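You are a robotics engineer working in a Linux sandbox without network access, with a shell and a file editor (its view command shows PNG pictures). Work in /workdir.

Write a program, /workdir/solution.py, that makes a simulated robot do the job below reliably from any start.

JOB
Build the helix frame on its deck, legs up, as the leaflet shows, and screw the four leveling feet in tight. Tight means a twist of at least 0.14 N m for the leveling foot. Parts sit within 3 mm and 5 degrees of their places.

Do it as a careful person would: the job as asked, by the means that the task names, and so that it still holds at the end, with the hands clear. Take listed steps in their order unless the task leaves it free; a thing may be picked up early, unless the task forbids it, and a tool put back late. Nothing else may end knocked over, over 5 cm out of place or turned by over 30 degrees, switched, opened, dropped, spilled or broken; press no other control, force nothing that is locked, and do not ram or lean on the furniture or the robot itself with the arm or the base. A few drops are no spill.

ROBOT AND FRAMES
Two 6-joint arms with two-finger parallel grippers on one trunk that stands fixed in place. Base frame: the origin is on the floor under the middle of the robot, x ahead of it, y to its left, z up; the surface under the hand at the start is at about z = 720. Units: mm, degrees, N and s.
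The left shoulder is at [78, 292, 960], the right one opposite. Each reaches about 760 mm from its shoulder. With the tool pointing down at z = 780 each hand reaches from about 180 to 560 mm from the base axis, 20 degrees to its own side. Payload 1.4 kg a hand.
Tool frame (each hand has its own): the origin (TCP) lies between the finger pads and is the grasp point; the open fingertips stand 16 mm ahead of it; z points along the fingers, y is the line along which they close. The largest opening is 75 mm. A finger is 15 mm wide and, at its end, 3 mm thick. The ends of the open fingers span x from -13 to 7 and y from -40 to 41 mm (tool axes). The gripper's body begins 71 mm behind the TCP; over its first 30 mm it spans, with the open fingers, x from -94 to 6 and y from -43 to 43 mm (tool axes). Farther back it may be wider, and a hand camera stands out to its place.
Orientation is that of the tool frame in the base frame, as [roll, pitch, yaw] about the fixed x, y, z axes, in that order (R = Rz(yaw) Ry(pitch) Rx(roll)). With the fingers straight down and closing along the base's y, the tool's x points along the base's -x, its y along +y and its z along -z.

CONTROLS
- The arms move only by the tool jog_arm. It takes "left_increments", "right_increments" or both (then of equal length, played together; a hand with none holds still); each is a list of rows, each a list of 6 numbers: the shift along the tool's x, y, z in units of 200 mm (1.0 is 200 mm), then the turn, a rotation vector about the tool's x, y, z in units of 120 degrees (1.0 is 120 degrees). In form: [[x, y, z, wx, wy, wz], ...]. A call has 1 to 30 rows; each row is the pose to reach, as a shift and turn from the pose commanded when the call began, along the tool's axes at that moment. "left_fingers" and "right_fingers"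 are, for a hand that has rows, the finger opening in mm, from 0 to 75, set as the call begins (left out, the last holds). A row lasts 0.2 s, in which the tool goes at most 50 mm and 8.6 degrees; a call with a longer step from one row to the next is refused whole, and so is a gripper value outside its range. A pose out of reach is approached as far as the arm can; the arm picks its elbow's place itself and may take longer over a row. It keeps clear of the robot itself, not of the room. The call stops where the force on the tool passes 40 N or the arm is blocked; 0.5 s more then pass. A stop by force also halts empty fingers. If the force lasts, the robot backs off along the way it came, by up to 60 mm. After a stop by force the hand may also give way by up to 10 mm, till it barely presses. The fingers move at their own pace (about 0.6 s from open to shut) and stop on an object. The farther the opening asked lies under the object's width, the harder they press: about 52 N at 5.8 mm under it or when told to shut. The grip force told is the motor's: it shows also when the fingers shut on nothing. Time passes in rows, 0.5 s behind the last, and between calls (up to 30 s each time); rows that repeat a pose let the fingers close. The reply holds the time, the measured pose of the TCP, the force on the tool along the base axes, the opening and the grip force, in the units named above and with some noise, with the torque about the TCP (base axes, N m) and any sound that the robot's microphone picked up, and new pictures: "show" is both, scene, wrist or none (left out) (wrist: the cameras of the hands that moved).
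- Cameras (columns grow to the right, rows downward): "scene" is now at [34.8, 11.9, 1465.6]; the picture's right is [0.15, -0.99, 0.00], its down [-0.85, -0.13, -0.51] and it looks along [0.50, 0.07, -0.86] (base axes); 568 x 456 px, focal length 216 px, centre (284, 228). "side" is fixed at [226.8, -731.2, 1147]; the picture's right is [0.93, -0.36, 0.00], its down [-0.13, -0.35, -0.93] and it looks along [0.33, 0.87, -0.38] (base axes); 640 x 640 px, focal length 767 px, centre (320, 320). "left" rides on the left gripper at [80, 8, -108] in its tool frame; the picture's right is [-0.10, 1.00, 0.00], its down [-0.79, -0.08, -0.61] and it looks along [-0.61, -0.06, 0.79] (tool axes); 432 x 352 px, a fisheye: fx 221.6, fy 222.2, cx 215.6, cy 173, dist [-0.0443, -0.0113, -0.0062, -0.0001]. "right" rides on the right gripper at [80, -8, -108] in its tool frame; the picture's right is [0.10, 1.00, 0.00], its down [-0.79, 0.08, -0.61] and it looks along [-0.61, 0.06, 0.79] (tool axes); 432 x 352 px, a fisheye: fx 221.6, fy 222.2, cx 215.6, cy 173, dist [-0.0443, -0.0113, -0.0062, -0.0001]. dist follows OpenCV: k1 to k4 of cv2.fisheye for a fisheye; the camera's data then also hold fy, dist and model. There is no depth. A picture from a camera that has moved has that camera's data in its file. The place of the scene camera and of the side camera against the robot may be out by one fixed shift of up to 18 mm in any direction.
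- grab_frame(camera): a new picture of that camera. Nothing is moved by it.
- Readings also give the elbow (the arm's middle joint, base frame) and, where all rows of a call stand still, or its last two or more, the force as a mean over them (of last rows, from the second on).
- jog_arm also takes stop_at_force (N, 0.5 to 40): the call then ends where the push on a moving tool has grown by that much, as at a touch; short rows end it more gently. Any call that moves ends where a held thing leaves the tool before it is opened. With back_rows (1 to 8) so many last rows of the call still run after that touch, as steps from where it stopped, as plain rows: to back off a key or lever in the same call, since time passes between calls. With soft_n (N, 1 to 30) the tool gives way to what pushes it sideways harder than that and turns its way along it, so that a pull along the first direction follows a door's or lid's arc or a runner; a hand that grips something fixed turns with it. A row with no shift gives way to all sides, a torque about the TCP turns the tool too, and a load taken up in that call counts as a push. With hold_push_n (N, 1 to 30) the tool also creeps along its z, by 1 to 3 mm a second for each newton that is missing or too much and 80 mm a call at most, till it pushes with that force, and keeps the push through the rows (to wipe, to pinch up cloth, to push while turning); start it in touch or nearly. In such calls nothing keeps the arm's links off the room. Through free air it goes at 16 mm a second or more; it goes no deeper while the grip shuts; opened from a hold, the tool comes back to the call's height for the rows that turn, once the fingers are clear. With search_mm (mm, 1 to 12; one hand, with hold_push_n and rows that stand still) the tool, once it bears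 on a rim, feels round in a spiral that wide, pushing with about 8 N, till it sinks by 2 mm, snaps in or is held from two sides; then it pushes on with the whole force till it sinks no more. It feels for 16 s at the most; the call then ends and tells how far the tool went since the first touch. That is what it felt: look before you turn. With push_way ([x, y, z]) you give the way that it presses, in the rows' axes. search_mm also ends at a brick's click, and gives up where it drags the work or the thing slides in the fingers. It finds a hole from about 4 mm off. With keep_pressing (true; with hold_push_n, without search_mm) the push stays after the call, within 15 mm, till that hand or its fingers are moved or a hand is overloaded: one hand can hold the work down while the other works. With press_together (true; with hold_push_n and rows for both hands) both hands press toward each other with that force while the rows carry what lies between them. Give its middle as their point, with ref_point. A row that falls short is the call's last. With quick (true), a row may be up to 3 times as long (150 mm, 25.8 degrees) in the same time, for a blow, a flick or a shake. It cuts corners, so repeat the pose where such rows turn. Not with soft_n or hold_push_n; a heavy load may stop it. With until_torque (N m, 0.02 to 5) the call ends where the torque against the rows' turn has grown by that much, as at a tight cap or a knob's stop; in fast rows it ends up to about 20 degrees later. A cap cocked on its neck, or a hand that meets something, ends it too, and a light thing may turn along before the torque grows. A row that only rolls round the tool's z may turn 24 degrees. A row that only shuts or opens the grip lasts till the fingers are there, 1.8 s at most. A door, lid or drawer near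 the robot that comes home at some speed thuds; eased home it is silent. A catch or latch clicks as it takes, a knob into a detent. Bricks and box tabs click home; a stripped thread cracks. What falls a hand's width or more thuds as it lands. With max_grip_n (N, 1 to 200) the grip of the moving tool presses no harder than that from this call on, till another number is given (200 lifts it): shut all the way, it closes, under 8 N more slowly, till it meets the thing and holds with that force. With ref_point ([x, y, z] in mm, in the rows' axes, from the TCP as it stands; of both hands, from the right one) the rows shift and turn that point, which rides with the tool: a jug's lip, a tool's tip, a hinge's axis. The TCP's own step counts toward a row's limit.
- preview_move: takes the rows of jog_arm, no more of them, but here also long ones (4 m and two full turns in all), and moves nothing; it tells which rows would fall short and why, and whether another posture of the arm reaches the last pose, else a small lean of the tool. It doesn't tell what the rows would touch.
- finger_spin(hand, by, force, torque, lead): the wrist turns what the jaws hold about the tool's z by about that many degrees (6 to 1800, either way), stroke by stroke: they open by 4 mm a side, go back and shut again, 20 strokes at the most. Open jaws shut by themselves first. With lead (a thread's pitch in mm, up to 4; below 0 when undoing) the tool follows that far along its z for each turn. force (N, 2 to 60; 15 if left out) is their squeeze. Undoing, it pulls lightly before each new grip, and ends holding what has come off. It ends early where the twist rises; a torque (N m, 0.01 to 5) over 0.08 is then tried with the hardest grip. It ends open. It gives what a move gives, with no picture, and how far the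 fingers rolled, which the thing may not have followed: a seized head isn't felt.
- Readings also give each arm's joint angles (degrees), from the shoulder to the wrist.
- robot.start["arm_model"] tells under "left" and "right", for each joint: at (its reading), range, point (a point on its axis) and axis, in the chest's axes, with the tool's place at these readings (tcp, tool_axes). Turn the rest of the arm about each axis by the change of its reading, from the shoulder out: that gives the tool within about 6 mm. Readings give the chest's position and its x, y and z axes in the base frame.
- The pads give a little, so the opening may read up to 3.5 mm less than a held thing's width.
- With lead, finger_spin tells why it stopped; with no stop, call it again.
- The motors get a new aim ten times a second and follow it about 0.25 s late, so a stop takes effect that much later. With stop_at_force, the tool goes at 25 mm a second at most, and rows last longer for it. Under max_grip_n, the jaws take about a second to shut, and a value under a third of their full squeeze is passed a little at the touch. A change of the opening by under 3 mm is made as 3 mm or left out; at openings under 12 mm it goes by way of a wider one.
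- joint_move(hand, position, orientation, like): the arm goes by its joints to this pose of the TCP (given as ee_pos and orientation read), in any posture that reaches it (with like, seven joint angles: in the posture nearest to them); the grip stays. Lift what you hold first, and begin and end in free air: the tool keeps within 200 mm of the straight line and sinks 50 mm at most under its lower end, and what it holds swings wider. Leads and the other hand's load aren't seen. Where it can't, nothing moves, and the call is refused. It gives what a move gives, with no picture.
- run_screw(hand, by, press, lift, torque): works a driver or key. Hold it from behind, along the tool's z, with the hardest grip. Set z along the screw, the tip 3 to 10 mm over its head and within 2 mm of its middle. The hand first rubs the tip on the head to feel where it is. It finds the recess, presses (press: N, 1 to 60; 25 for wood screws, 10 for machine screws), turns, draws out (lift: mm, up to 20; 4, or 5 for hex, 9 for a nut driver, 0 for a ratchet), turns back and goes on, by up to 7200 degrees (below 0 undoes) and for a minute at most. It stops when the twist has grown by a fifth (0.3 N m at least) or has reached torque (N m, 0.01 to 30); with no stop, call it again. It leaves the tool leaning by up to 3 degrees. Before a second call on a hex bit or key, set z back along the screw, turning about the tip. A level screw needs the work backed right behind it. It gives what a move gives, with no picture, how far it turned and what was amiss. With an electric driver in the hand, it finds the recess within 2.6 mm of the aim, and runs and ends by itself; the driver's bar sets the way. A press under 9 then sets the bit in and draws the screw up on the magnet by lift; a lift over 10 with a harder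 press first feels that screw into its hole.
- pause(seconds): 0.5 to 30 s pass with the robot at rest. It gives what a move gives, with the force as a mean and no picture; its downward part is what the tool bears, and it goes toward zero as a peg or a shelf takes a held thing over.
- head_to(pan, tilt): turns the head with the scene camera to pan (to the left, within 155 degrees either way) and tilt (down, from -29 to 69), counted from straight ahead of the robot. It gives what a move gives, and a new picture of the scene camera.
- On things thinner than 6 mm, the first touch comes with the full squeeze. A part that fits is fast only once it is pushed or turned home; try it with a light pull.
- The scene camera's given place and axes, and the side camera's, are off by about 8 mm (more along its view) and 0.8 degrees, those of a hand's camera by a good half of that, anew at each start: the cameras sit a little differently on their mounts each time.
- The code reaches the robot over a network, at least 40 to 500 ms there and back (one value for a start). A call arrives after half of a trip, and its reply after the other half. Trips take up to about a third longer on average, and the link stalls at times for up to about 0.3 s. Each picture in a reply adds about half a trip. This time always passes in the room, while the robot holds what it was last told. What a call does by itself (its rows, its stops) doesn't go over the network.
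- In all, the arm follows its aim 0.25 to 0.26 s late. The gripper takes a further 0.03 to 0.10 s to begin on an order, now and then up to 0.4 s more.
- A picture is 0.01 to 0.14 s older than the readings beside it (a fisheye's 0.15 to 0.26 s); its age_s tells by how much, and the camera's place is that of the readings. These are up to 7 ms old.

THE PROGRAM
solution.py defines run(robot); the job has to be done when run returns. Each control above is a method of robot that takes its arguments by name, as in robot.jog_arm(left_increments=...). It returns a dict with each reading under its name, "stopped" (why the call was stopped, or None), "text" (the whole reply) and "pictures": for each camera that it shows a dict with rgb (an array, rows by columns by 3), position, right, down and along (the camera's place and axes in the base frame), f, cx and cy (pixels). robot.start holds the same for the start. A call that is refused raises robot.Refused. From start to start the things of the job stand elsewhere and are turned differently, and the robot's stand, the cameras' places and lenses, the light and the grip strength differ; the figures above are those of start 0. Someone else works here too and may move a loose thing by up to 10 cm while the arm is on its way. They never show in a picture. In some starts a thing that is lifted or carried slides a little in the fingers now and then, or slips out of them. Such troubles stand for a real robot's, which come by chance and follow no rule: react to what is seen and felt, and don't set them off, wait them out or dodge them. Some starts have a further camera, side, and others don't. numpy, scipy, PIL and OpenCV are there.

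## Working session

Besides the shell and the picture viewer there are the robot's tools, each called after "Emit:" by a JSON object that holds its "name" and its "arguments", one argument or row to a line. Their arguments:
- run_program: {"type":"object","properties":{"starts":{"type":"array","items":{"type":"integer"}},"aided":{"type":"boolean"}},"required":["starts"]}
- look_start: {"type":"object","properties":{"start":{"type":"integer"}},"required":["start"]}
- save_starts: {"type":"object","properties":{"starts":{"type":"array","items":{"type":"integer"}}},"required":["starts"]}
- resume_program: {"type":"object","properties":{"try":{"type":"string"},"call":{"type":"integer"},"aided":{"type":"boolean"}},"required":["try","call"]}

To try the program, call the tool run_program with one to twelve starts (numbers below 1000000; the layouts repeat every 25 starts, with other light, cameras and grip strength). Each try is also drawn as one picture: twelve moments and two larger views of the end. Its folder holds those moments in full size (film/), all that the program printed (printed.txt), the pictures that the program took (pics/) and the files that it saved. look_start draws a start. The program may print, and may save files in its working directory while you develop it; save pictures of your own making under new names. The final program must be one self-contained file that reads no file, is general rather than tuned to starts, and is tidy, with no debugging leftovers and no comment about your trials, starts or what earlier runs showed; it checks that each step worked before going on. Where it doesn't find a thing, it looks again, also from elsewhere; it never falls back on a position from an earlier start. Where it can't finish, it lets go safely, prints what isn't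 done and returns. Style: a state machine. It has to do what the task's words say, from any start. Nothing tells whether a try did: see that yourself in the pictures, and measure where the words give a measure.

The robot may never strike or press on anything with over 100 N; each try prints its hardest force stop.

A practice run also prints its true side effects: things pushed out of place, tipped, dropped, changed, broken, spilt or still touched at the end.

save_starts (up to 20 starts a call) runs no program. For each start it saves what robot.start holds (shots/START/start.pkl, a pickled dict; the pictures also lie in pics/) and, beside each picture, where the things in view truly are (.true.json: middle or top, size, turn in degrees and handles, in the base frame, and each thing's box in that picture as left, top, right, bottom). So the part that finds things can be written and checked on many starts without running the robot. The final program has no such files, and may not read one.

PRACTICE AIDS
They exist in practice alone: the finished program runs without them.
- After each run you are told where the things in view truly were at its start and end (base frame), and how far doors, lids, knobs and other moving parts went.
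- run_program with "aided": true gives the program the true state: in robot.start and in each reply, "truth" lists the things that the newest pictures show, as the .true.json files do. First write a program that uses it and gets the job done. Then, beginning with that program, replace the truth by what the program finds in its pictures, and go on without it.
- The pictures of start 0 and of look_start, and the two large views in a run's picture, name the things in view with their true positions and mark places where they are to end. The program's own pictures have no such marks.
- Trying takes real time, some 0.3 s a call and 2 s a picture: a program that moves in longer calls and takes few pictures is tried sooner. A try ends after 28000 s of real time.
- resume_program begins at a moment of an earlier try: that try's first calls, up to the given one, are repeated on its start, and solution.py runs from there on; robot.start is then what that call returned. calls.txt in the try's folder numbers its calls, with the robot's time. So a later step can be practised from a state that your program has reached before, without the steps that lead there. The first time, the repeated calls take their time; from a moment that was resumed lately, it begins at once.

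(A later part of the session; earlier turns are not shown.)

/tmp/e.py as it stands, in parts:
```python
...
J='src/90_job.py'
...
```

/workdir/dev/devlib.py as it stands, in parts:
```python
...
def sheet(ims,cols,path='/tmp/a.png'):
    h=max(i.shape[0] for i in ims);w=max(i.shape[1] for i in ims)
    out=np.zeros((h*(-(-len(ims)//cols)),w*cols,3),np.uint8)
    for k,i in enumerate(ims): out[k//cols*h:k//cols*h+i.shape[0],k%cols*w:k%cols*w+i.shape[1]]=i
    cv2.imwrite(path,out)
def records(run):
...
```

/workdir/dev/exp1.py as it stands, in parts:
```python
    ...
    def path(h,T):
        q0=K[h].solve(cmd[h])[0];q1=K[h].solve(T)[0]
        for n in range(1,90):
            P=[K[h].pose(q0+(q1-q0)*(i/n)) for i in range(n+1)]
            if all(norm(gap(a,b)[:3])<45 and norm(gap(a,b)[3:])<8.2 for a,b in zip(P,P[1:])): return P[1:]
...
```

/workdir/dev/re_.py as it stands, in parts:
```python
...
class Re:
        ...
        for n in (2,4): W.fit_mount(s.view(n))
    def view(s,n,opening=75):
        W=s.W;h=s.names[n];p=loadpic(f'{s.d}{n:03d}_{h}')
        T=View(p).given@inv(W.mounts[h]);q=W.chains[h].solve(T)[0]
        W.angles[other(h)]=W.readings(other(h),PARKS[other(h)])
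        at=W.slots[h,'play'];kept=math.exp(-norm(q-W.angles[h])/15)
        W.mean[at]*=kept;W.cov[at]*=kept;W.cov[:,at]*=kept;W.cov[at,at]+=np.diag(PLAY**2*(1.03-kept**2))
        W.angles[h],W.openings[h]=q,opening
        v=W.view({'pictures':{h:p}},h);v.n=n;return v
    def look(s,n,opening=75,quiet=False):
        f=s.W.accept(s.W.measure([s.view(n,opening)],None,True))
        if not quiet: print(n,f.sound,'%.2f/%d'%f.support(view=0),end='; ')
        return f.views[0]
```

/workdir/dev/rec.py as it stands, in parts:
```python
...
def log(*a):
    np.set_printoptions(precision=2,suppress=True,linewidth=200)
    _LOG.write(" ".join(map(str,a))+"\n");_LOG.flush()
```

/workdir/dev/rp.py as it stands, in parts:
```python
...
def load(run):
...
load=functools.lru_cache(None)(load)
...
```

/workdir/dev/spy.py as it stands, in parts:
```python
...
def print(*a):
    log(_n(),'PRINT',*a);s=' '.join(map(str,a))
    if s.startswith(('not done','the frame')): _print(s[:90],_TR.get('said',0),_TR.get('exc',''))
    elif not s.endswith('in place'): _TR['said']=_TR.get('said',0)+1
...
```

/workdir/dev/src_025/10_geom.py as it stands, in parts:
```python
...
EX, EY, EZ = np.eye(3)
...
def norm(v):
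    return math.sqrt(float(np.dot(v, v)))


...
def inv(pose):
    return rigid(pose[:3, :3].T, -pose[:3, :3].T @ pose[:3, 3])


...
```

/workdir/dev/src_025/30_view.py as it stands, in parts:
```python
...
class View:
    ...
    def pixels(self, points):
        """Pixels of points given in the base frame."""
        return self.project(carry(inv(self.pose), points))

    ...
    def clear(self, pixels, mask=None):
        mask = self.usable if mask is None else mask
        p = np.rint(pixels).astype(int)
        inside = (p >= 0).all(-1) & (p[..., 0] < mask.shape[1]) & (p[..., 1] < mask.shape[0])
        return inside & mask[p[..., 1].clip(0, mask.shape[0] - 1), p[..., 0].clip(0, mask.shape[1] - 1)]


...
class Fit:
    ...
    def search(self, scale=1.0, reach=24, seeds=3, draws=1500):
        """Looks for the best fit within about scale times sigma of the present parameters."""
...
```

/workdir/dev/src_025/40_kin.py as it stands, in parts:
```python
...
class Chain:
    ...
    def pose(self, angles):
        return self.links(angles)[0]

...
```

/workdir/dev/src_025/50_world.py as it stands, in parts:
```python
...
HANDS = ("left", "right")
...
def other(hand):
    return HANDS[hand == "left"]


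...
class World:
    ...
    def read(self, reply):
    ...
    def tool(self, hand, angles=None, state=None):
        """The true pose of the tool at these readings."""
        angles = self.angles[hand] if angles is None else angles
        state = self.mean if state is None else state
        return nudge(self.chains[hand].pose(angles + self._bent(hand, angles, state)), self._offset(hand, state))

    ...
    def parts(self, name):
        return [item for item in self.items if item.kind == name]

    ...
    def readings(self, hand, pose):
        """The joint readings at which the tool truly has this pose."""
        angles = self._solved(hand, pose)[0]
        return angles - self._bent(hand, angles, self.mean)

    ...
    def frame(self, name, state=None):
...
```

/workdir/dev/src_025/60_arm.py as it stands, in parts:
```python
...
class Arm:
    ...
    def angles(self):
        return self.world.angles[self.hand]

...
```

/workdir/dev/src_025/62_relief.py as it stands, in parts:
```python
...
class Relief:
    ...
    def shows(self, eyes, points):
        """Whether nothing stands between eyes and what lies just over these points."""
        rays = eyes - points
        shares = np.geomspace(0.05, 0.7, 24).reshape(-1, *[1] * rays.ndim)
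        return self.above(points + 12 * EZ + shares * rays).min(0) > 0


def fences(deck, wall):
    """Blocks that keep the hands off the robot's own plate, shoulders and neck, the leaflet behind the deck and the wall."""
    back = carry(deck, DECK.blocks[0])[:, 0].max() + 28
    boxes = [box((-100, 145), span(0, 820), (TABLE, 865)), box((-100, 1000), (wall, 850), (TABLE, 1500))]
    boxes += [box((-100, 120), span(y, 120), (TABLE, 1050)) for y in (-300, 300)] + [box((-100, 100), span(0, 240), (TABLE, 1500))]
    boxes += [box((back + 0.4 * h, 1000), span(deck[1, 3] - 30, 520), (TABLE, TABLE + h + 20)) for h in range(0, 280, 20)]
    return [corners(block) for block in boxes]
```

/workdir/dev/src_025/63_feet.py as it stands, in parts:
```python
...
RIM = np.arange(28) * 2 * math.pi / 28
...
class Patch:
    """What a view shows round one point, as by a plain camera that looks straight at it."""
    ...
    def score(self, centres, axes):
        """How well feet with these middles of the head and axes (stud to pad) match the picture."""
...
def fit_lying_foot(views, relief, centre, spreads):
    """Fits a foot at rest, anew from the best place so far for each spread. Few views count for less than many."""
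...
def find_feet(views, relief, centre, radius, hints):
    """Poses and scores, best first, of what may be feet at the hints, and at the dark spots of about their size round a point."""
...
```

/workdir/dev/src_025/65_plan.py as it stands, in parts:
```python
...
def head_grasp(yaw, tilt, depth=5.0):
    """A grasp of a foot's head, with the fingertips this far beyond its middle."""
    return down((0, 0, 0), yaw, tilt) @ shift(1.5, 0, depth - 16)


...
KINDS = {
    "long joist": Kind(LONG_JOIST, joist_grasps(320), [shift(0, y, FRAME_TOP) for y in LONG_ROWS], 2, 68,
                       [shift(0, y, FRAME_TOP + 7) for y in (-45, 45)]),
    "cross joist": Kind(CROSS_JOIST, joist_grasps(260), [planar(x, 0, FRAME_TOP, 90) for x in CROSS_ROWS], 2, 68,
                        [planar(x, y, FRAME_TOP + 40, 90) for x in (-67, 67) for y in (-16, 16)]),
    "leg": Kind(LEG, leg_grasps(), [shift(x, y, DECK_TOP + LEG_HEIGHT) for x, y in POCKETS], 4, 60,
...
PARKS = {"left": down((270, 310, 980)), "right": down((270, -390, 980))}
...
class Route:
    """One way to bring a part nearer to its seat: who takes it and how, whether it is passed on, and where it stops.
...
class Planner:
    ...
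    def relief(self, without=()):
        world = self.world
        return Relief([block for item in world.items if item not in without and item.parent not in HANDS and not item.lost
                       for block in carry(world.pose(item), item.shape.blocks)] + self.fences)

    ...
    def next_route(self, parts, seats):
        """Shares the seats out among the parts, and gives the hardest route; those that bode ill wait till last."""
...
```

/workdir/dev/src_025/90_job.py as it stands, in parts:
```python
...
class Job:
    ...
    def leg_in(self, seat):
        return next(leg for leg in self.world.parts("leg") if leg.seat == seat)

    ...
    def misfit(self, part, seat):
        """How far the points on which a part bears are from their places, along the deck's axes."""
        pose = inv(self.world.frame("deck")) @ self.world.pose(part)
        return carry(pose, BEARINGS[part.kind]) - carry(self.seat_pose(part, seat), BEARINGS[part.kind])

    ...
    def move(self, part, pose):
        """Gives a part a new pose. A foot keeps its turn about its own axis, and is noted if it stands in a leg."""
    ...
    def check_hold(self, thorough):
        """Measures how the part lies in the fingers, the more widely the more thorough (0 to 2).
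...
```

View /tmp/a.png

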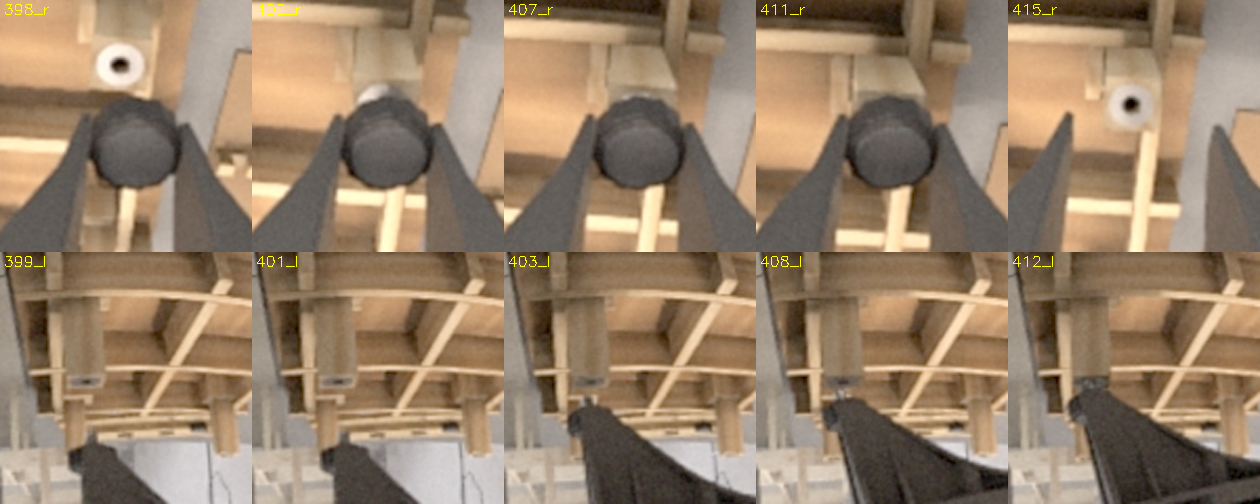

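```bash
cd /workdir/dev; cat src/63_feet.py | sed -n 1,125p; python3 - <<'E'
from devlib import *
R=records('027_start236');P=sorted(glob.glob('/workdir/runs/027_start236/pics/*.json'))
P=[(os.path.basename(p)[:-5],json.load(open(p))['position']) for p in P if 'true' not in p]
k=4;out=[]
for i,(n,a,r) in enumerate(R[1:],1):
    for c,p in (r.get('pictures') or {}).items():
        out.append((i,n[:4],P[k][0]));k+=1
print([o for o in out if 270<o[0]<300])
E
```

```text
# ---------------------------------------------------------------- finding the feet

PAD_RADIUS = 11.2  # the raised disc on a foot's head
RIM_RADIUS, RIM_HIGH, RIM_LOW = 14.5, 5.0, -5.3  # the head's knurled wall
STABLE_TILTS = np.array([0, 48, 94, 180])  # on its stud, on stud and rim, on its rim, on its head
POSSIBLE, LIKELY, SURE = 0.55, 0.75, 0.9  # scores of a part that is sought
RIM = np.arange(28) * 2 * math.pi / 28


def lengthen(vectors):
    return vectors / (np.linalg.norm(vectors, axis=-1, keepdims=True) + 1e-9)


def spokes(axes, sight):
    """Unit vectors all round each axis, the first one square to the line of sight."""
    side = lengthen(np.cross(axes, sight + 1e-3))
    return np.cos(RIM)[:, None] * side[:, None] + np.sin(RIM)[:, None] * np.cross(axes, side)[:, None]


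def darkness(rgb):
    """High on dark grey, low on wood even in shadow; shadows add a constant."""
    red, blue = np.log(rgb[..., 0] + 6), np.log(rgb[..., 2] + 6)
    return -(red + 0.7 * (red - blue))


class Patch:
    """What a view shows round one point, as by a plain camera that looks straight at it."""

    CELL, HALF = 0.7, 70

    def __init__(self, view, point):
        self.point, self.range = point, norm(point - view.pose[:3, 3])
        self.axes = aligned(view.pose, unit(point - view.pose[:3, 3]))[:3, :3]
        steps = np.arange(-self.HALF, self.HALF + 1) * self.CELL
        pixels = view.pixels(point + steps[None, :, None] * self.axes[:, 0] + steps[:, None, None] * self.axes[:, 1])
        rgb, clear = view.sample(pixels), view.clear(pixels, view.depth > self.range)
        self.dark = np.where(clear, darkness(rgb), np.nan)
        self.shine = np.where(clear, np.log(rgb[..., 2] + 6), np.nan)
        self.seen = clear[self.HALF - 22:self.HALF + 23, self.HALF - 22:self.HALF + 23].mean()
        self.step = max(1.0, 1.1 * self.range / view.focal[0])

    def at(self, image, points):
        xy = points[..., :2] * (self.range / self.CELL / (self.range + points[..., 2:])) + self.HALF + 0.5
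        cell = np.clip(xy, 0, 2 * self.HALF).astype(np.int32)
        return image[cell[..., 1], cell[..., 0]]

    def contrast(self, image, points, outward, most):
        outward = lengthen(outward * (1, 1, 0)) * self.step
        return np.nan_to_num(np.clip((self.at(image, points - outward) - self.at(image, points + outward)) / most, -0.4, 1))

    def score(self, centres, axes):
        """How well feet with these middles of the head and axes (stud to pad) match the picture."""
        centres, axes = (centres - self.point) @ self.axes, axes @ self.axes
        sight = lengthen(centres + (0, 0, self.range))
        facing = -(axes * sight).sum(1)
        round_ = spokes(axes, sight)
        toward = -(round_ * sight[:, None]).sum(2)
        end = np.where(toward * facing[:, None] > 0, -1, 1)
        rim = centres[:, None] + RIM_RADIUS * round_ + np.where(end > 0, RIM_HIGH, RIM_LOW)[..., None] * axes[:, None]
        out = round_ * abs(facing)[:, None, None] + (end * abs(toward))[..., None] * axes[:, None] / (abs(facing) + 1e-3).clip(0.8)[:, None, None]
        flanks = round_[:, [0, 0, 14, 14]]
        sides = centres[:, None] + RIM_RADIUS * flanks + np.array([2, -4, 2, -4])[:, None] * axes[:, None]
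        total = self.contrast(self.dark, rim, out, 0.4).mean(1)
        total += 0.2 * (1 - facing ** 2) * (self.contrast(self.dark, sides, flanks, 0.4).mean(1) - total)
        pad = centres[:, None] + PAD_RADIUS * round_ + HEAD / 2 * axes[:, None]
        total += 0.4 * self.contrast(self.shine, pad, round_, 0.35).mean(1) * np.clip(facing * 3, 0, 1)
        depths = np.array([3.0, 6.5, 10.0])
        stud = centres[:, None] - (HEAD / 2 + depths)[:, None] * axes[:, None]
        shown = (facing[:, None] < 0) | (depths * np.sqrt(1 - facing[:, None] ** 2) > 14 * facing[:, None])
        over = [self.at(self.shine, stud) - self.at(self.shine, stud + sign * 7 * round_[:, :1]) for sign in (1, -1)]
        gleam = np.nan_to_num(np.clip((np.maximum(np.minimum(*over), -0.6 * np.maximum(*over)) - 0.1) / 0.5, -0.3, 1))
        return total + 0.45 * (gleam * shown).mean(1)


def resting(relief):
    """Sets feet of given places and axes down on what lies under them, and favours stable tilts."""
    rings = [(HEAD / 2, PAD_RADIUS), (RIM_HIGH, HEAD_RADIUS), (RIM_LOW - 1, HEAD_RADIUS), (-HEAD / 2 - STUD, STUD_RADIUS)]

    def rest(centres, axes):
        round_ = spokes(axes, EX)[:, ::2]
        gaps = np.array([relief.above(centres[:, None] + z * axes[:, None] + r * round_, -2).min(1) for z, r in rings])
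        in_hole = (axes[:, 2] > 0.98) & (relief.above(centres * (1, 1, 0)) < -TABLE - 20)
        tilts = np.degrees(np.arccos(axes[:, 2].clip(-1, 1)))
        stable = np.exp(-((tilts[:, None] - STABLE_TILTS) / 6) ** 2).max(1)
        return centres - np.where(in_hole, gaps[2], gaps.min(0))[:, None] * EZ, 0.1 * stable
    return rest


def patches_of(views, centre):
    return [patch for patch in (Patch(view, centre) for view in views) if patch.seen > 0.3]


def fit_foot(patches, centre, axes, spread, swing, adjust):
    """The likeliest pose of a foot near centre with an axis near one of axes, and its score.

    spread is a matrix that turns unit noise into errors of place, swing the error of the axis.
    """
    if not patches:
        return None, 0.0
    rng = np.random.default_rng(0)
    centres, axes = np.tile(centre, (2400, 1)), np.resize(axes, (2400, 3))
    for scale, kept in ((1.0, 100), (0.4, 60), (0.25, 30), (0.15, 15), (0.08, 1)):
        noise = rng.normal(size=(2, len(axes), 3)) * scale * (np.arange(len(axes)) % 12 > 0)[:, None]
        centres, axes = centres + noise[0] @ spread.T, lengthen(axes + noise[1] @ swing.T)
        centres, favour = adjust(centres, axes)
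        scores = sum(patch.score(centres, axes) for patch in patches) / sum(patch.seen for patch in patches)
        best = np.argsort(-scores - favour)[:kept]
        centres, axes = np.repeat(centres[best], 12, 0), np.repeat(axes[best], 12, 0)
    return aligned(shift(*centres[0]), axes[0]), scores[best[0]]


def any_axes():
    """Axes that a foot at rest may have."""
    tilts = np.radians([*np.repeat(STABLE_TILTS, (2, 3, 3, 2)), 20, 70, 125, 155])
    return np.array([(math.sin(t) * math.cos(y), math.sin(t) * math.sin(y), math.cos(t)) for y in RIM for t in tilts])


def fit_lying_foot(views, relief, centre, spreads):
    """Fits a foot at rest, anew from the best place so far for each spread. Few views count for less than many."""
    views = [view for view in views if view.clear(view.pixels(centre), view.open) and relief.shows(view.pose[:3, 3], centre)]
    views = sorted(views, key=lambda view: norm(view.pose[:3, 3] - centre))[:4]
    best = shift(*centre), 0.0
    for spread in spreads:
        middle = best[0][:3, 3]
        found = fit_foot(patches_of(views, middle), middle, any_axes(), np.diag([spread, spread, 0]), 0.13 * np.eye(3), resting(relief))
[(273, 'jog_', '322_left'), (278, 'jog_', '327_left'), (285, 'jog_', '335_left'), (290, 'jog_', '340_left'), (297, 'jog_', '347_left')]
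```

```bash
cd /workdir/dev; sed -n 125,157p src/63_feet.py; python3 - <<'E'
import re
s=open('re_.py').read()
s=s.replace("def view(s,n,opening=75):","def view(s,n,opening=75,park=True):").replace("        W.angles[other(h)]=W.readings","        if park: W.angles[other(h)]=W.readings")
open('re_.py','w').write(s)
E
cat > t236.py <<'E'
from re_ import *
r=Re('026_start236',{'deck':(357,-100,-89),'joist rack':(471,219,-1),'leg rack':(393,-409,10)});W=r.W;J=r.J
for k in ('long joist','cross joist','leg'):
    for i,p in enumerate(W.parts(k)): p.parent,p.pose,p.seat,p.done='deck',KINDS[k].seats[i].copy(),i,True
for n in (392,418,419,420,421,422,425,427,429,431,432,434,436,438,392,420,425,427,429): r.look(n)
print(W.frame('deck')[:3,3])
foot=W.parts('foot')[0];foot.lost=False;J.part=foot
seat=min(range(4),key=lambda i:norm((W.frame('deck')@KINDS['foot'].seats[i])[:2,3]-(267,17)))
leg=J.leg_in(seat)
def both(a,b):
    r.view(b,75,False);va=r.view(a,27.5,False);vb=r.view(b,75,False);return [va,vb]
V=both(398,401)
T=W.tool('right');print(T[:3,2],T[:3,3])
tilt=np.degrees(np.arccos(-T[2,2]));foot.parent='right';foot.width=27.5
foot.pose=inv(head_grasp(0,-round(tilt/15)*15));print(tilt,W.pose(foot)[:3,2:].T)
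if W.pose(foot)[2,2]<.9: foot.pose=inv(head_grasp(0,round(tilt/15)*15));print(W.pose(foot)[:3,2:].T)
J.route=Route(0,foot,seat,'right',0,seat);J.eyes=['right','left']
_f=fit_known_foot
def fit_known_foot(*a):
    p,s=_f(*a);print('    known',len(a[0]),a[2:4],'%.2f'%s,None if p is None else (inv(W.tool('right'))@p)[:3,2:].T.round(2).ravel());return p,s
import devlib;devlib.fit_known_foot=fit_known_foot
for (a,b),th in (((398,401),2),((402,403),0),((407,408),0),((411,412),1)):
    V=both(a,b);J.view=lambda h:V[h=='left']
    fit,seen=J.check_hold(th);print(a,fit.sound,seen,foot.pose[:3,2:].T.ravel(),J.misfit(foot,seat),'tool',W.tool('right')[:3,3],W.pose(foot)[:3,2])
    for v in V: print('      view',v.camera,_f([v],W.pose(foot),.3,.5,np.zeros(3))[1])
E
python3 t236.py
```

```text
        found = fit_foot(patches_of(views, middle), middle, any_axes(), np.diag([spread, spread, 0]), 0.13 * np.eye(3), resting(relief))
        best = max(best, found, key=lambda entry: entry[1])
    return best[0], best[1] * len(views) / (len(views) + 0.4)


def fit_known_foot(views, pose, spread, swing, pinched=np.zeros(3)):
    """Fits a foot close to a pose. It hardly shifts or leans along pinched, and its distance from a camera is hardly seen."""
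    patches = patches_of(views, pose[:3, 3])
    free = np.eye(3) - 0.85 * np.outer(pinched, pinched)
    shown = sum((np.eye(3) - np.outer(patch.axes[:, 2], patch.axes[:, 2]) for patch in patches), 0.07 * np.eye(3))
    spread, swing = spread * free @ shown @ np.linalg.inv(shown + 0.25 * np.eye(3)) * 1.2, math.radians(swing) * free

    def near(centres, axes):
        offs = np.hstack([(centres - pose[:3, 3]) @ np.linalg.inv(spread).T, (axes - pose[:3, 2]) @ np.linalg.inv(swing)])
        return centres, -0.012 * (offs ** 2).sum(1)

    return fit_foot(patches, pose[:3, 3], pose[:3, 2], spread, swing, near)


def find_feet(views, relief, centre, radius, hints):
    """Poses and scores, best first, of what may be feet at the hints, and at the dark spots of about their size round a point."""
    total, weight = np.zeros(GRID.shape[:2]), np.zeros(GRID.shape[:2])
    for view in views:
        pixels = view.pixels(np.dstack([GRID, np.full(GRID.shape[:2], TABLE + 16)]))
        dark, clear = darkness(view.sample(pixels)), view.clear(pixels, view.open)
        clear &= np.linalg.norm(GRID - view.pose[:2, 3], axis=-1) < 1.5 * (view.pose[2, 3] - TABLE)
        blob = cv2.morphologyEx(dark, cv2.MORPH_TOPHAT, cv2.getStructuringElement(cv2.MORPH_ELLIPSE, (13, 13)))
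        total += cv2.GaussianBlur(np.minimum(blob, 0.8), (0, 0), 2.2) * clear
        weight += clear
    score = total / (weight + 0.5) * (np.linalg.norm(GRID - centre[:2], axis=-1) < radius)
    peaks = sorted(np.argwhere((score == ndimage.maximum_filter(score, 5)) & (score > 0.1)), key=lambda at: -score[tuple(at)])
    spots = [*hints, *(np.r_[GRID[i, j], TABLE + 16] for i, j in peaks[:int(radius / 8)])]
    return sorted((fit_lying_foot(views, relief, spot, [5]) for spot in spots), key=lambda entry: -entry[1])
392 True 0.72/767; 418 True 0.85/933; 419 True 0.85/734; 420 True 0.87/1242; 421 True 0.87/871; 422 True 0.85/1224; 425 True 0.87/1057; 427 True 0.77/1014; 429 True 0.80/695; 431 True 0.87/1031; 432 True 0.81/776; 434 True 0.88/1037; 436 True 0.85/1209; 438 True 0.86/1340; 392 True 0.71/758; 420 True 0.87/1240; 425 True 0.87/1054; 427 True 0.77/1013; 429 True 0.80/695; [355.34 -98.53 720.  ]
[ 0.01  0.01 -1.  ] [265.82  21.68 892.5 ]
0.8025892755950195 [[ -0.01  -0.01   1.  ]
 [267.42  21.82 881.51]]
    known 2 (1.0, 2.5) 1.17 [-0.01  0.   -1.   -0.97  0.06 12.22]
    known 2 (4.0, 12.0) 1.18 [ 0.05  0.   -1.   -0.54 -0.28 11.29]
    known 2 (4.0, 30.0) 1.21 [ 0.03  0.22 -0.98 -0.98 -0.39 10.81]
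398 True True [-0.01  0.   -1.   -0.97  0.06 12.22] [[-4.78  1.97 38.84]] tool [266.    22.36 891.79] [-0.   -0.01  1.  ]
      view right 0.9883857040687373
      view left 1.4317388480716682
    known 2 (1.0, 2.5) 1.05 [-0.06  0.   -1.   -0.68 -0.13 12.75]
402 True True [-0.06  0.   -1.   -0.68 -0.13 12.75] [[-0.21 -3.08 13.28]] tool [265.03  18.21 866.63] [0.13 0.   0.99]
      view right 1.0240597235415265
      view left 1.1497721857909118
    known 2 (1.0, 2.5) 1.03 [-0.02  0.01 -1.   -0.61 -0.14 11.75]
407 True True [-0.02  0.01 -1.   -0.61 -0.14 11.75] [[ 1.25 -3.36  8.83]] tool [267.33  17.21 860.9 ] [0.19 0.01 0.98]
      view right 0.9890585187665037
      view left 1.141871819784353
    known 2 (1.0, 2.5) 0.96 [-0.02  0.01 -1.   -0.61 -0.24 12.04]
    known 2 (4.0, 12.0) 1.02 [ 0.03  0.03 -1.    0.32  0.22  9.7 ]
411 True True [-0.02  0.01 -1.   -0.61 -0.24 12.04] [[-1.07 -6.74  2.13]] tool [263.92  19.34 854.4 ] [ 0.21 -0.    0.98]
      view right 1.0171476589806732
      view left 0.9493470612552859
```

```bash
cd /workdir/runs; python3 - <<'E'
import glob,re,collections,numpy as np
rows=[];tilts=[]
for d in sorted(glob.glob('02[0123457]_*')):
    st=None;kind=None;L=open(d+'/log.txt').read().split('\n');blk=[]
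    for l in L:
        m=re.search(r'== (\w+)',l)
        if m:
            if st=='seat' and kind=='foot':
                mis=[i for i,x in enumerate(blk) if ' misfit' in x];mv=[i for i,x in enumerate(blk) if 'moved foot' in x]
                if mv and mis:
                    after=[i for i in mis if i>mv[-1]]
                    if after:
                        v=[float(x) for x in re.search(r'misfit \[(.*?)\]',blk[after[0]]).group(1).split()]
                        t=re.search(r'est-true \[(.*?)\] z(\d+) tilt (\d+)/(\d+)',blk[mv[-1]])
                        rows.append((d[:3]+d[9:],blk[mv[-1]].split()[0],v,t and t.groups(),m.group(1)))
            st=m.group(1);blk=[]
            if st=='take': kind=l.split('tries=')[1].split()[1]
        blk.append(l)
print(len(rows))
A=np.array([r[2] for r in rows if r[4]=='let_go']);lat=np.hypot(A[:,0],A[:,1])
print('lat',np.percentile(lat,[50,75,90,95,99,100]).round(1),'h',np.percentile(A[:,2],[0,5,25,50,75,90,95,100]).round(1))
for r in rows:
    if r[4]!='let_go' or r[2][2]>2.6 or np.hypot(*r[2][:2])>3.5 or r[3] and int(r[3][1])>837: print(*r)
E
```

```text
Traceback (most recent call last):
  File "<stdin>", line 4, in <module>
FileNotFoundError: [Errno 2] No such file or directory: '021_start15/log.txt'
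```

```bash
cd /workdir/runs; cat > ../dev/fs.py <<'E'
import glob,re,collections,sys,numpy as np
rows=[]
for f in sorted(glob.glob('/workdir/runs/'+sys.argv[1]+'_*/log.txt')):
    d=f.split('/')[-2];st=None;kind=None;L=open(f).read().split('\n');blk=[]
    for l in L:
        m=re.search(r'== (\w+)',l)
        if m:
            if st=='seat' and kind=='foot':
                mis=[i for i,x in enumerate(blk) if ' misfit' in x];mv=[i for i,x in enumerate(blk) if 'moved foot' in x]
                if mv and mis:
                    after=[i for i in mis if i>mv[-1]]
                    if after:
                        v=[float(x) for x in re.search(r'misfit \[(.*?)\]',blk[after[0]]).group(1).split()]
                        t=re.search(r'est-true \[(.*?)\] z(\d+) tilt (\d+)/(\d+)',blk[mv[-1]])
                        rows.append((d[:3]+d[9:],blk[mv[-1]].split()[0],v,t and t.groups(),m.group(1)))
            st=m.group(1);blk=[]
            if st=='take': kind=l.split('tries=')[1].split()[1]
        blk.append(l)
print(len(rows))
A=np.array([r[2] for r in rows if r[4]=='let_go']);lat=np.hypot(A[:,0],A[:,1])
print('lat',np.percentile(lat,[50,75,90,95,99,100]).round(1),'h',np.percentile(A[:,2],[0,5,25,50,75,90,95,100]).round(1))
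for r in rows:
    if r[4]!='let_go' or r[2][2]>2. or np.hypot(*r[2][:2])>3.5 or r[3] and int(r[3][1])>837: print(*r)
E
python3 ../dev/fs.py '02[23457]'
```

```text
202
lat [ 1.7  2.6  3.9  4.7  9.  14.2] h [-5.6 -3.  -1.7 -1.1 -0.4  0.4  0.9 15.9]
022151 300 [0.7, -4.7, -0.1] ('0.9 -0.9 -1.3', '836', '5', '2') let_go
022151 482 [-3.3, 2.4, -0.8] ('-0.5 -0.2 -2.1', '836', '4', '2') let_go
022152 421 [-1.8, -3.5, -1.0] ('-0.4 -0.5 -1.2', '835', '3', '1') let_go
022153 342 [0.9, 3.5, -1.0] ('-0.7 1.3 -1.3', '835', '3', '1') let_go
022153 537 [-0.3, -8.7, -1.6] ('5.5 0.9 -2.5', '835', '2', '18') let_go
022155 287 [-0.7, 5.1, -1.9] ('-1.2 -0.9 -2.2', '835', '3', '2') let_go
022155 388 [-3.9, -1.3, 16.4] ('0.7 -3.4 -1.7', '842', '15', '0') choose
022155 420 [-0.1, -1.7, 19.7] ('1.3 -2.7 -1.7', '842', '16', '1') choose
022157 528 [3.4, 1.1, -0.5] ('-0.5 -0.9 -1.8', '836', '3', '1') let_go
022159 471 [-4.5, 1.5, 0.8] ('-1.2 1.6 0.6', '835', '1', '2') let_go
022160 429 [-4.2, -0.9, -0.4] ('-1.5 0.9 -0.7', '835', '2', '0') let_go
022173 522 [-1.5, -2.2, 17.7] ('-0.7 0.7 -0.6', '842', '3', '1') choose
023154 294 [-3.5, 0.9, 21.0] ('0.6 -0.6 -1.5', '842', '4', '1') choose
023154 308 [-1.9, 3.2, 0.2] ('-0.1 -1.4 -1.1', '836', '2', '2') let_go
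023154 472 [-0.9, 1.9, 15.7] ('0.5 1.0 -0.5', '851', '2', '1') let_go
023164 328 [-3.8, 1.5, -1.9] ('-1.5 -1.0 -2.1', '835', '3', '2') let_go
023166 383 [1.3, -0.8, 20.0] ('0.5 1.1 -1.3', '842', '7', '2') choose
023166 415 [-1.5, -0.7, 18.7] ('-0.4 1.4 -1.5', '842', '8', '1') choose
023167 387 [2.2, -2.6, 20.1] ('0.6 -0.8 -2.1', '842', '3', '1') choose
023169 276 [8.0, -11.7, -0.4] ('3.9 2.4 -4.7', '837', '9', '33') let_go
023171 268 [1.3, -0.5, 2.2] ('-0.3 1.4 -0.1', '837', '2', '2') let_go
023172 568 [3.6, 2.6, -1.2] ('0.2 1.4 -1.4', '835', '3', '1') let_go
023174 389 [-7.7, 9.5, -5.4] ('6.3 3.6 -8.0', '837', '7', '12') let_go
023179 457 [-0.4, -4.9, 0.3] ('1.1 0.5 -0.9', '836', '3', '2') let_go
024185 346 [-3.1, -2.5, -0.6] ('-0.7 0.9 -0.9', '835', '2', '0') let_go
024185 421 [-4.5, 0.7, -2.0] ('-0.4 -1.6 -3.3', '836', '4', '2') let_go
024194 306 [1.1, 5.2, -2.8] ('0.6 1.7 -3.1', '835', '3', '4') let_go
024194 382 [-3.9, 2.7, -1.2] ('0.6 0.2 -2.5', '836', '3', '2') let_go
024197 293 [2.8, -0.5, 2.1] ('-1.0 -1.2 -0.2', '837', '11', '1') let_go
024199 276 [-3.0, 6.3, -5.3] ('3.9 3.2 -5.7', '835', '0', '9') let_go
024201 285 [-2.8, 3.1, -2.3] ('0.6 0.5 -2.6', '835', '2', '6') let_go
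025204 381 [2.4, -1.2, 21.9] ('0.7 0.8 -0.9', '842', '3', '1') choose
025204 467 [0.6, 1.5, 15.9] ('0.2 0.8 -1.3', '852', '3', '2') let_go
025209 257 [-0.5, -3.6, -2.2] ('0.1 0.3 -2.4', '835', '2', '3') let_go
025210 271 [2.1, -1.0, 20.2] ('-0.3 -1.7 -1.7', '842', '7', '1') choose
025210 526 [6.5, 1.7, -2.5] ('2.2 0.5 -3.6', '835', '1', '21') let_go
025213 308 [3.1, 0.2, 20.7] ('-0.8 -0.9 -1.0', '842', '3', '1') choose
025215 583 [2.1, 3.0, -4.7] ('1.4 -2.3 -6.0', '836', '3', '3') let_go
025220 604 [1.6, -7.6, -3.6] ('2.2 -2.3 -4.9', '836', '3', '3') let_go
025221 547 [-1.5, 3.2, -1.5] ('0.2 0.8 -1.7', '835', '3', '2') let_go
```

```bash
cd /workdir/runs; cat > ../dev/ft.py <<'E'
import glob,re,collections,sys,numpy as np
out=[]
for f in sorted(glob.glob('/workdir/runs/'+sys.argv[1]+'_*/log.txt')):
    d=f.split('/')[-2];st=None;kind=None;cur=None;hand=False
    for l in open(f):
        m=re.search(r'== (\w+)',l)
        if m:
            st=m.group(1)
            if st=='take': kind=l.split('tries=')[1].split()[1];hand=False;ax=re.search(r'axis \[(.*?)\]',l).group(1).split()[2]
            if st=='hand_over': hand=True
            if st=='bring' and kind=='foot': cur=[d[:3]+d[9:]+':'+l.split()[0],hand,float(ax),[],[]];out.append(cur)
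            continue
        if kind=='foot' and 'moved foot' in l and st in('bring','seat'):
            t=re.search(r'est-true \[(.*?)\] z(\d+) tilt (\d+)/(\d+)',l)
            if t: cur[3 if st=='bring' else 4].append((int(t.group(3)),int(t.group(4))))
for name,sel in (('upright',lambda c:not c[1] and c[2]>.95),('leaning',lambda c:not c[1] and c[2]<=.95),('passed',lambda c:c[1])):
    C=[c for c in out if sel(c) and c[3] and c[4]]
    print(name,len(C),'true before',np.percentile([c[3][0][0] for c in C],[25,50,75,90,100]),'est',np.percentile([c[3][0][1] for c in C],[25,50,75,90,100]),'true after',np.percentile([c[4][0][0] for c in C],[25,50,75,90,100]),'last',np.percentile([c[4][-1][0] for c in C],[25,50,75,90,100]))
    for c in C:
        if max(x[0] for x in c[4])>5: print('   ',c[0],c[3],c[4])
E
python3 ../dev/ft.py '02[23457]'
```

```text
upright 128 true before [1. 2. 3. 5. 9.] est [1. 1. 2. 4. 5.] true after [2. 2. 4. 5. 8.] last [1.  1.  2.  4.3 8. ]
    022150:246 [(7, 1)] [(6, 0), (6, 0), (6, 3)]
    022155:627 [(2, 4)] [(3, 3), (6, 3)]
    022160:332 [(9, 2)] [(7, 3), (7, 0)]
    022165:352 [(5, 1)] [(5, 0), (7, 4)]
    023163:562 [(4, 5)] [(7, 2), (1, 1)]
    023164:475 [(3, 4)] [(6, 2), (5, 1)]
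    023166:493 [(8, 1)] [(8, 1), (8, 1)]
    023174:374 [(5, 1)] [(6, 3), (8, 1), (7, 12)]
    024185:409 [(7, 2)] [(6, 2), (4, 2)]
    024199:427 [(1, 5)] [(5, 0), (5, 0), (6, 1)]
    024203:536 [(6, 4)] [(6, 2), (5, 1), (3, 1)]
    025208:433 [(2, 1)] [(3, 2), (4, 1), (6, 1)]
    025209:330 [(4, 2)] [(6, 0), (5, 5)]
leaning 20 true before [ 3.    5.    6.25  8.6  15.  ] est [1. 2. 3. 3. 4.] true after [ 3.   4.   7.  10.4 16. ] last [ 2.    2.    6.25  9.6  16.  ]
    022155:360 [(15, 2)] [(16, 1), (15, 0), (15, 1), (15, 1), (15, 0)]
    022155:391 [(14, 1)] [(14, 1), (15, 0), (15, 2), (15, 4), (16, 1)]
    023166:356 [(5, 4)] [(7, 1), (6, 1), (5, 1), (5, 3), (7, 2)]
    023166:386 [(7, 1)] [(7, 0), (8, 1), (7, 0), (7, 1), (8, 1)]
    023166:418 [(8, 2)] [(7, 2), (6, 1)]
    023169:264 [(7, 3)] [(10, 1), (9, 33)]
passed 54 true before [ 3.    4.    6.75  8.   12.  ] est [1.  2.  2.  3.7 5. ] true after [ 2.  3.  6.  7. 14.] last [ 1.   2.   3.   6.7 11. ]
    022155:274 [(7, 2)] [(6, 1), (3, 2)]
    022157:289 [(7, 1)] [(7, 3), (1, 3)]
    023154:266 [(8, 1)] [(7, 1), (6, 1), (5, 1), (4, 0), (4, 1)]
    023154:391 [(8, 2)] [(9, 4), (7, 3)]
    023163:263 [(9, 3)] [(6, 0), (6, 1)]
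    023172:276 [(6, 2)] [(7, 0), (7, 0), (7, 1), (6, 2)]
    023179:448 [(5, 1)] [(6, 2), (3, 2)]
    024183:258 [(4, 4)] [(8, 1), (2, 6)]
    024185:251 [(9, 1)] [(7, 1), (6, 1), (7, 2)]
    024197:283 [(11, 2)] [(14, 1), (11, 1)]
    025204:264 [(8, 1)] [(9, 1), (7, 1)]
    025204:354 [(7, 1)] [(6, 1), (5, 0), (5, 1), (4, 4), (3, 1)]
    025204:384 [(2, 3)] [(5, 1), (6, 2)]
    025208:253 [(12, 2)] [(9, 5), (5, 1), (4, 2), (1, 1)]
    025209:248 [(6, 1)] [(6, 1), (2, 3)]
    025210:244 [(8, 2)] [(5, 1), (6, 2), (8, 1), (9, 2), (7, 1)]
    025213:281 [(6, 1)] [(6, 1), (6, 2), (4, 3), (1, 3), (3, 1)]
    025217:261 [(8, 2)] [(6, 0), (6, 2), (1, 2)]
    025217:424 [(5, 1)] [(6, 2), (2, 1)]
    025221:258 [(8, 1)] [(7, 1), (6, 1), (7, 1)]
    025222:275 [(4, 2)] [(6, 4), (2, 2)]
```

```bash
cd /workdir/dev; cat > t236b.py <<'E'
from re_ import *
r=Re('026_start236',{'deck':(357,-100,-89),'joist rack':(471,219,-1),'leg rack':(393,-409,10)});W=r.W;J=r.J
for k in ('long joist','cross joist','leg'):
    for i,p in enumerate(W.parts(k)): p.parent,p.pose,p.seat,p.done='deck',KINDS[k].seats[i].copy(),i,True
for n in (392,418,419,420,421,422,425,427,429,431,432,434,436,438,392,420,425,427,429): r.look(n,quiet=True)
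J.planner.edge=200;J.planner.fences=fences(W.frame('deck'),500)
ns=sorted(n for n in r.names if 418<=n<=458 or 646<=n<=720)
V={n:r.look(n,quiet=True) for n in ns};rel=J.planner.relief();P=np.array([326,-83,740.]);ims=[]
for n in ns:
    v=V[n];px=v.pixels(P)
    if v.clear(px,v.open):
        im=cv2.resize(cv2.getRectSubPix(np.ascontiguousarray(v.rgb[:,:,::-1]),(64,64),tuple(map(float,px))),None,fx=1.9,fy=1.9,interpolation=cv2.INTER_CUBIC)
        cv2.putText(im,f'{n} {int(rel.shows(v.pose[:3,3],P))} {norm(v.pose[:3,3]-P):.0f}',(2,12),0,.4,(0,255,255),1);ims.append(im)
sheet(ims,10)
for a,b,rad in ((421,434,190),(436,451,270),(646,663,350),(668,686,430),(696,720,430)):
    vs=[V[n] for n in ns if a<=n<=b];c=np.array([267,17,840.])
    F=find_feet(vs,rel,c,rad,[]);print(a,b,len(vs),*['%.2f%s'%(s,p[:3,3].round()) for p,s in F[:5]],'| at true: %.2f'%fit_lying_foot(vs,rel,P,[5])[1],[ '%.2f'%s for p,s in F if norm(p[:3,3]-P)<15])
E
python3 t236b.py
```

```text
421 434 8 0.55[246.  59. 776.] 0.50[ 232. -120.  770.] 0.46[340. -61. 744.] 0.45[234. -81. 775.] 0.43[235. -35. 744.] | at true: 0.63 []
436 451 9 0.55[337. -68. 744.] 0.47[ 302. -218.  778.] 0.45[ 337. -226.  782.] 0.40[232. -20. 772.] 0.40[ 255. -189.  785.] | at true: 0.64 []
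646 663 10 0.49[233. -50. 772.] 0.48[320. -78. 745.] 0.46[232.  -1. 771.] 0.46[439. -78. 771.] 0.44[362.  94. 756.] | at true: 0.72 ['0.48']
668 686 11 0.61[ 336. -118.  769.] 0.59[336. -65. 744.] 0.58[232. -99. 785.] 0.54[ 233. -183.  770.] 0.45[225.  12. 744.] | at true: 0.73 []
696 720 16 0.71[321. -79. 744.] 0.59[ 232. -179.  771.] 0.55[ 237. -108.  783.] 0.51[ 233. -191.  770.] 0.51[341. -63. 744.] | at true: 0.73 ['0.71']
```

View /tmp/a.png

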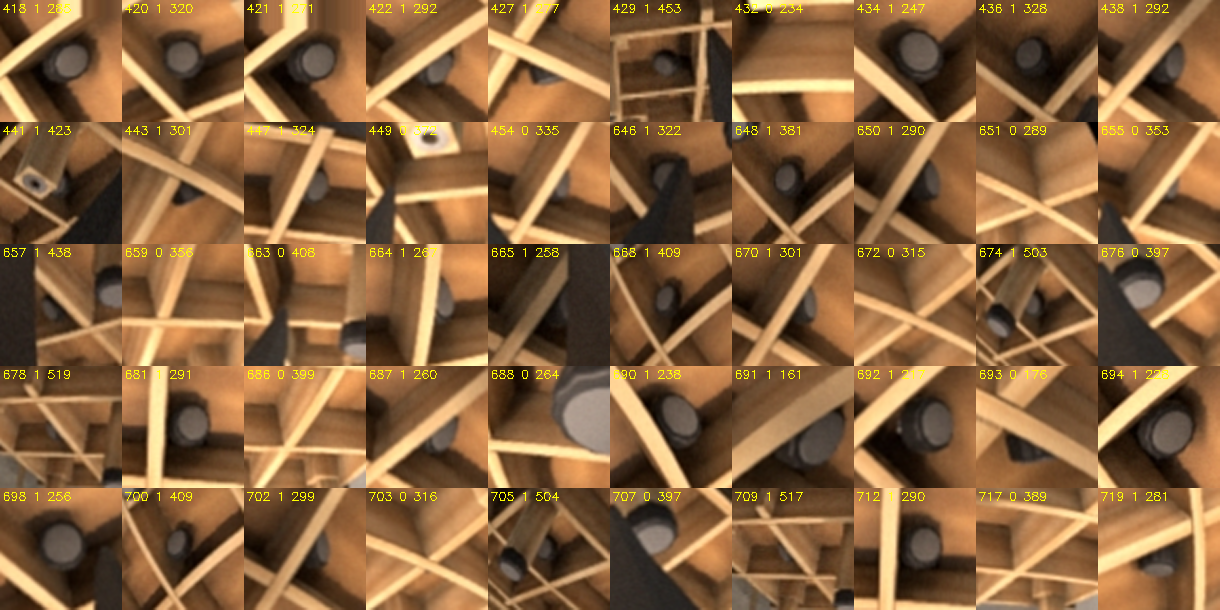

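```bash
cd /workdir/dev; cat src/62_relief.py; grep -n "shows(" src/*.py | cut -c1-170; grep -ln "leveling foot.*\(7[34][0-9]\)" ../runs/*/printed.txt 2>/dev/null | head -3; grep -l "foot is not where\|foot has slipped" ../runs/0[12]*/log.txt | tr '\n' ' '
```

```text
# ---------------------------------------------------------------- obstacles

class Relief:
    """The height of whatever stands on each spot of the table."""

    LOW, CELL, SIZE = np.array([-100.0, -850.0]), 2.0, (550, 850)

    def __init__(self, blocks):
        self.heights = np.full(self.SIZE, TABLE, np.float32)
        self.widened = {0: self.heights}
        for block in sorted(blocks, key=lambda block: block[:, 2].max()):
            outline = np.rint((block[:, 1::-1] - self.LOW[::-1]) * 16 / self.CELL).astype(np.int32)
            cv2.fillConvexPoly(self.heights, cv2.convexHull(outline), float(block[:, 2].max()), shift=4)

    def above(self, points, margin=0):
        """How high each point is over the things under it, these being widened by margin."""
        if margin not in self.widened:
            disc = cv2.getStructuringElement(cv2.MORPH_ELLIPSE, (2 * round(abs(margin) / self.CELL) + 1,) * 2)
            self.widened[margin] = (cv2.dilate if margin > 0 else cv2.erode)(self.heights, disc)
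        cell = np.clip(np.rint((points[..., :2] - self.LOW) / self.CELL), 0, np.array(self.SIZE) - 1).astype(int)
        return points[..., 2] - self.widened[margin][cell[..., 0], cell[..., 1]]

    def shows(self, eyes, points):
        """Whether nothing stands between eyes and what lies just over these points."""
        rays = eyes - points
        shares = np.geomspace(0.05, 0.7, 24).reshape(-1, *[1] * rays.ndim)
        return self.above(points + 12 * EZ + shares * rays).min(0) > 0


def fences(deck, wall):
    """Blocks that keep the hands off the robot's own plate, shoulders and neck, the leaflet behind the deck and the wall."""
    back = carry(deck, DECK.blocks[0])[:, 0].max() + 28
    boxes = [box((-100, 145), span(0, 820), (TABLE, 865)), box((-100, 1000), (wall, 850), (TABLE, 1500))]
    boxes += [box((-100, 120), span(y, 120), (TABLE, 1050)) for y in (-300, 300)] + [box((-100, 100), span(0, 240), (TABLE, 1500))]
    boxes += [box((back + 0.4 * h, 1000), span(deck[1, 3] - 30, 520), (TABLE, TABLE + h + 20)) for h in range(0, 280, 20)]
    return [corners(block) for block in boxes]
src/62_relief.py:23:    def shows(self, eyes, points):
src/63_feet.py:120:    views = [view for view in views if view.clear(view.pixels(centre), view.open) and relief.shows(view.pose[:3, 3], centre)]
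src/65_plan.py:319:        return tools, np.where(usable, scores - 15 * (hidden | ~relief.shows(eyes, point)), NEVER)
src/90_job.py:284:            seen = view.clear(view.pixels(spots), view.open) & relief.shows(eye, spots) & (np.linalg.norm(spots - eye, axis=1) < 380)
../runs/013_start6/log.txt ../runs/016_start51/log.txt ../runs/016_start53/log.txt ../runs/016_start67/log.txt ../runs/016_start72/log.txt ../runs/018_start4/log.txt ../runs/018_start8/log.txt ../runs/019_start101/log.txt ../runs/019_start104/log.txt ../runs/019_start105/log.txt ../runs/019_start113/log.txt ../runs/020_start148/log.txt ../runs/022_start154/log.txt ../runs/022_start157/log.txt 
```

```bash
cd /workdir/dev; python3 - <<'E'
s=open('t236b.py').read().split("for n in ns:\n")[0]
open('b236.py','w').write(s)
E
cat > t236c.py <<'E'
from b236 import *
ring=11*np.c_[np.cos(RIM),np.sin(RIM),0*RIM][::4]
def share(eye,c): return rel.shows(eye,c+ring-12*EZ).mean()
print([(n,round(share(V[n].pose[:3,3],P),1)) for n in ns if V[n].clear(V[n].pixels(P),V[n].open) and rel.shows(V[n].pose[:3,3],P)])
for sel in ((418,420,421,434),(690,692,694),(690,694,698),(681,712,698),(690,691,692),(692,693,694)):
    p,s=fit_lying_foot([V[n] for n in sel],rel,P,[5,2.5]);print(sel,'%.2f'%s,p[:3,2:].T.ravel(),[round(float(Patch(V[n],p[:3,3]).score(p[None,:3,3],p[None,:3,2])[0]),2) for n in sel])
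foot=W.parts('foot')[0];foot.lost=False;foot.parent='deck';J.move(foot,fit_lying_foot([V[n] for n in (690,692,694,698)],rel,P,[5,2.5])[0])
for i,f in enumerate(W.parts('foot')[1:]): f.lost,f.done,f.parent,f.seat,f.pose=False,True,'deck',i,KINDS['foot'].seats[i]
for h in HANDS: W.angles[h]=W.readings(h,PARKS[h])
rt=J.planner.next_route([foot],[3]);print(rt and vars(rt))
E
python3 t236c.py
```

```text
[(418, np.float64(1.0)), (420, np.float64(1.0)), (421, np.float64(1.0)), (422, np.float64(0.4)), (427, np.float64(0.3)), (429, np.float64(1.0)), (434, np.float64(1.0)), (436, np.float64(1.0)), (438, np.float64(0.4)), (441, np.float64(0.7)), (443, np.float64(0.3)), (447, np.float64(0.4)), (646, np.float64(1.0)), (648, np.float64(1.0)), (650, np.float64(0.6)), (657, np.float64(0.6)), (664, np.float64(0.3)), (665, np.float64(0.4)), (668, np.float64(1.0)), (670, np.float64(0.4)), (674, np.float64(1.0)), (678, np.float64(0.3)), (681, np.float64(0.9)), (687, np.float64(0.3)), (690, np.float64(0.7)), (691, np.float64(0.4)), (692, np.float64(0.9)), (694, np.float64(0.9)), (698, np.float64(1.0)), (700, np.float64(1.0)), (702, np.float64(0.4)), (705, np.float64(1.0)), (709, np.float64(0.3)), (712, np.float64(0.9)), (719, np.float64(0.6))]
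(418, 420, 421, 434) 0.88 [ -0.4    0.61   0.68 320.08 -79.32 744.65] [1.02, 0.96, 1.0, 0.89]
(690, 692, 694) 0.87 [ -0.63   0.48   0.61 321.48 -78.76 744.44] [0.9, 1.11, 0.89]
(690, 694, 698) 0.82 [ -0.67   0.36   0.65 321.5  -78.69 744.48] [0.93, 0.92, 0.89]
(681, 712, 698) 0.84 [ -0.75   0.12   0.65 321.55 -78.35 744.49] [0.89, 0.9, 0.98]
(690, 691, 692) 0.78 [ -0.59   0.52   0.62 321.82 -78.75 744.54] [0.91, 0.66, 1.05]
(692, 693, 694) 0.82 [ -0.62   0.41   0.67 320.98 -78.78 744.52] [1.04, 0.23, 0.85]
None
```

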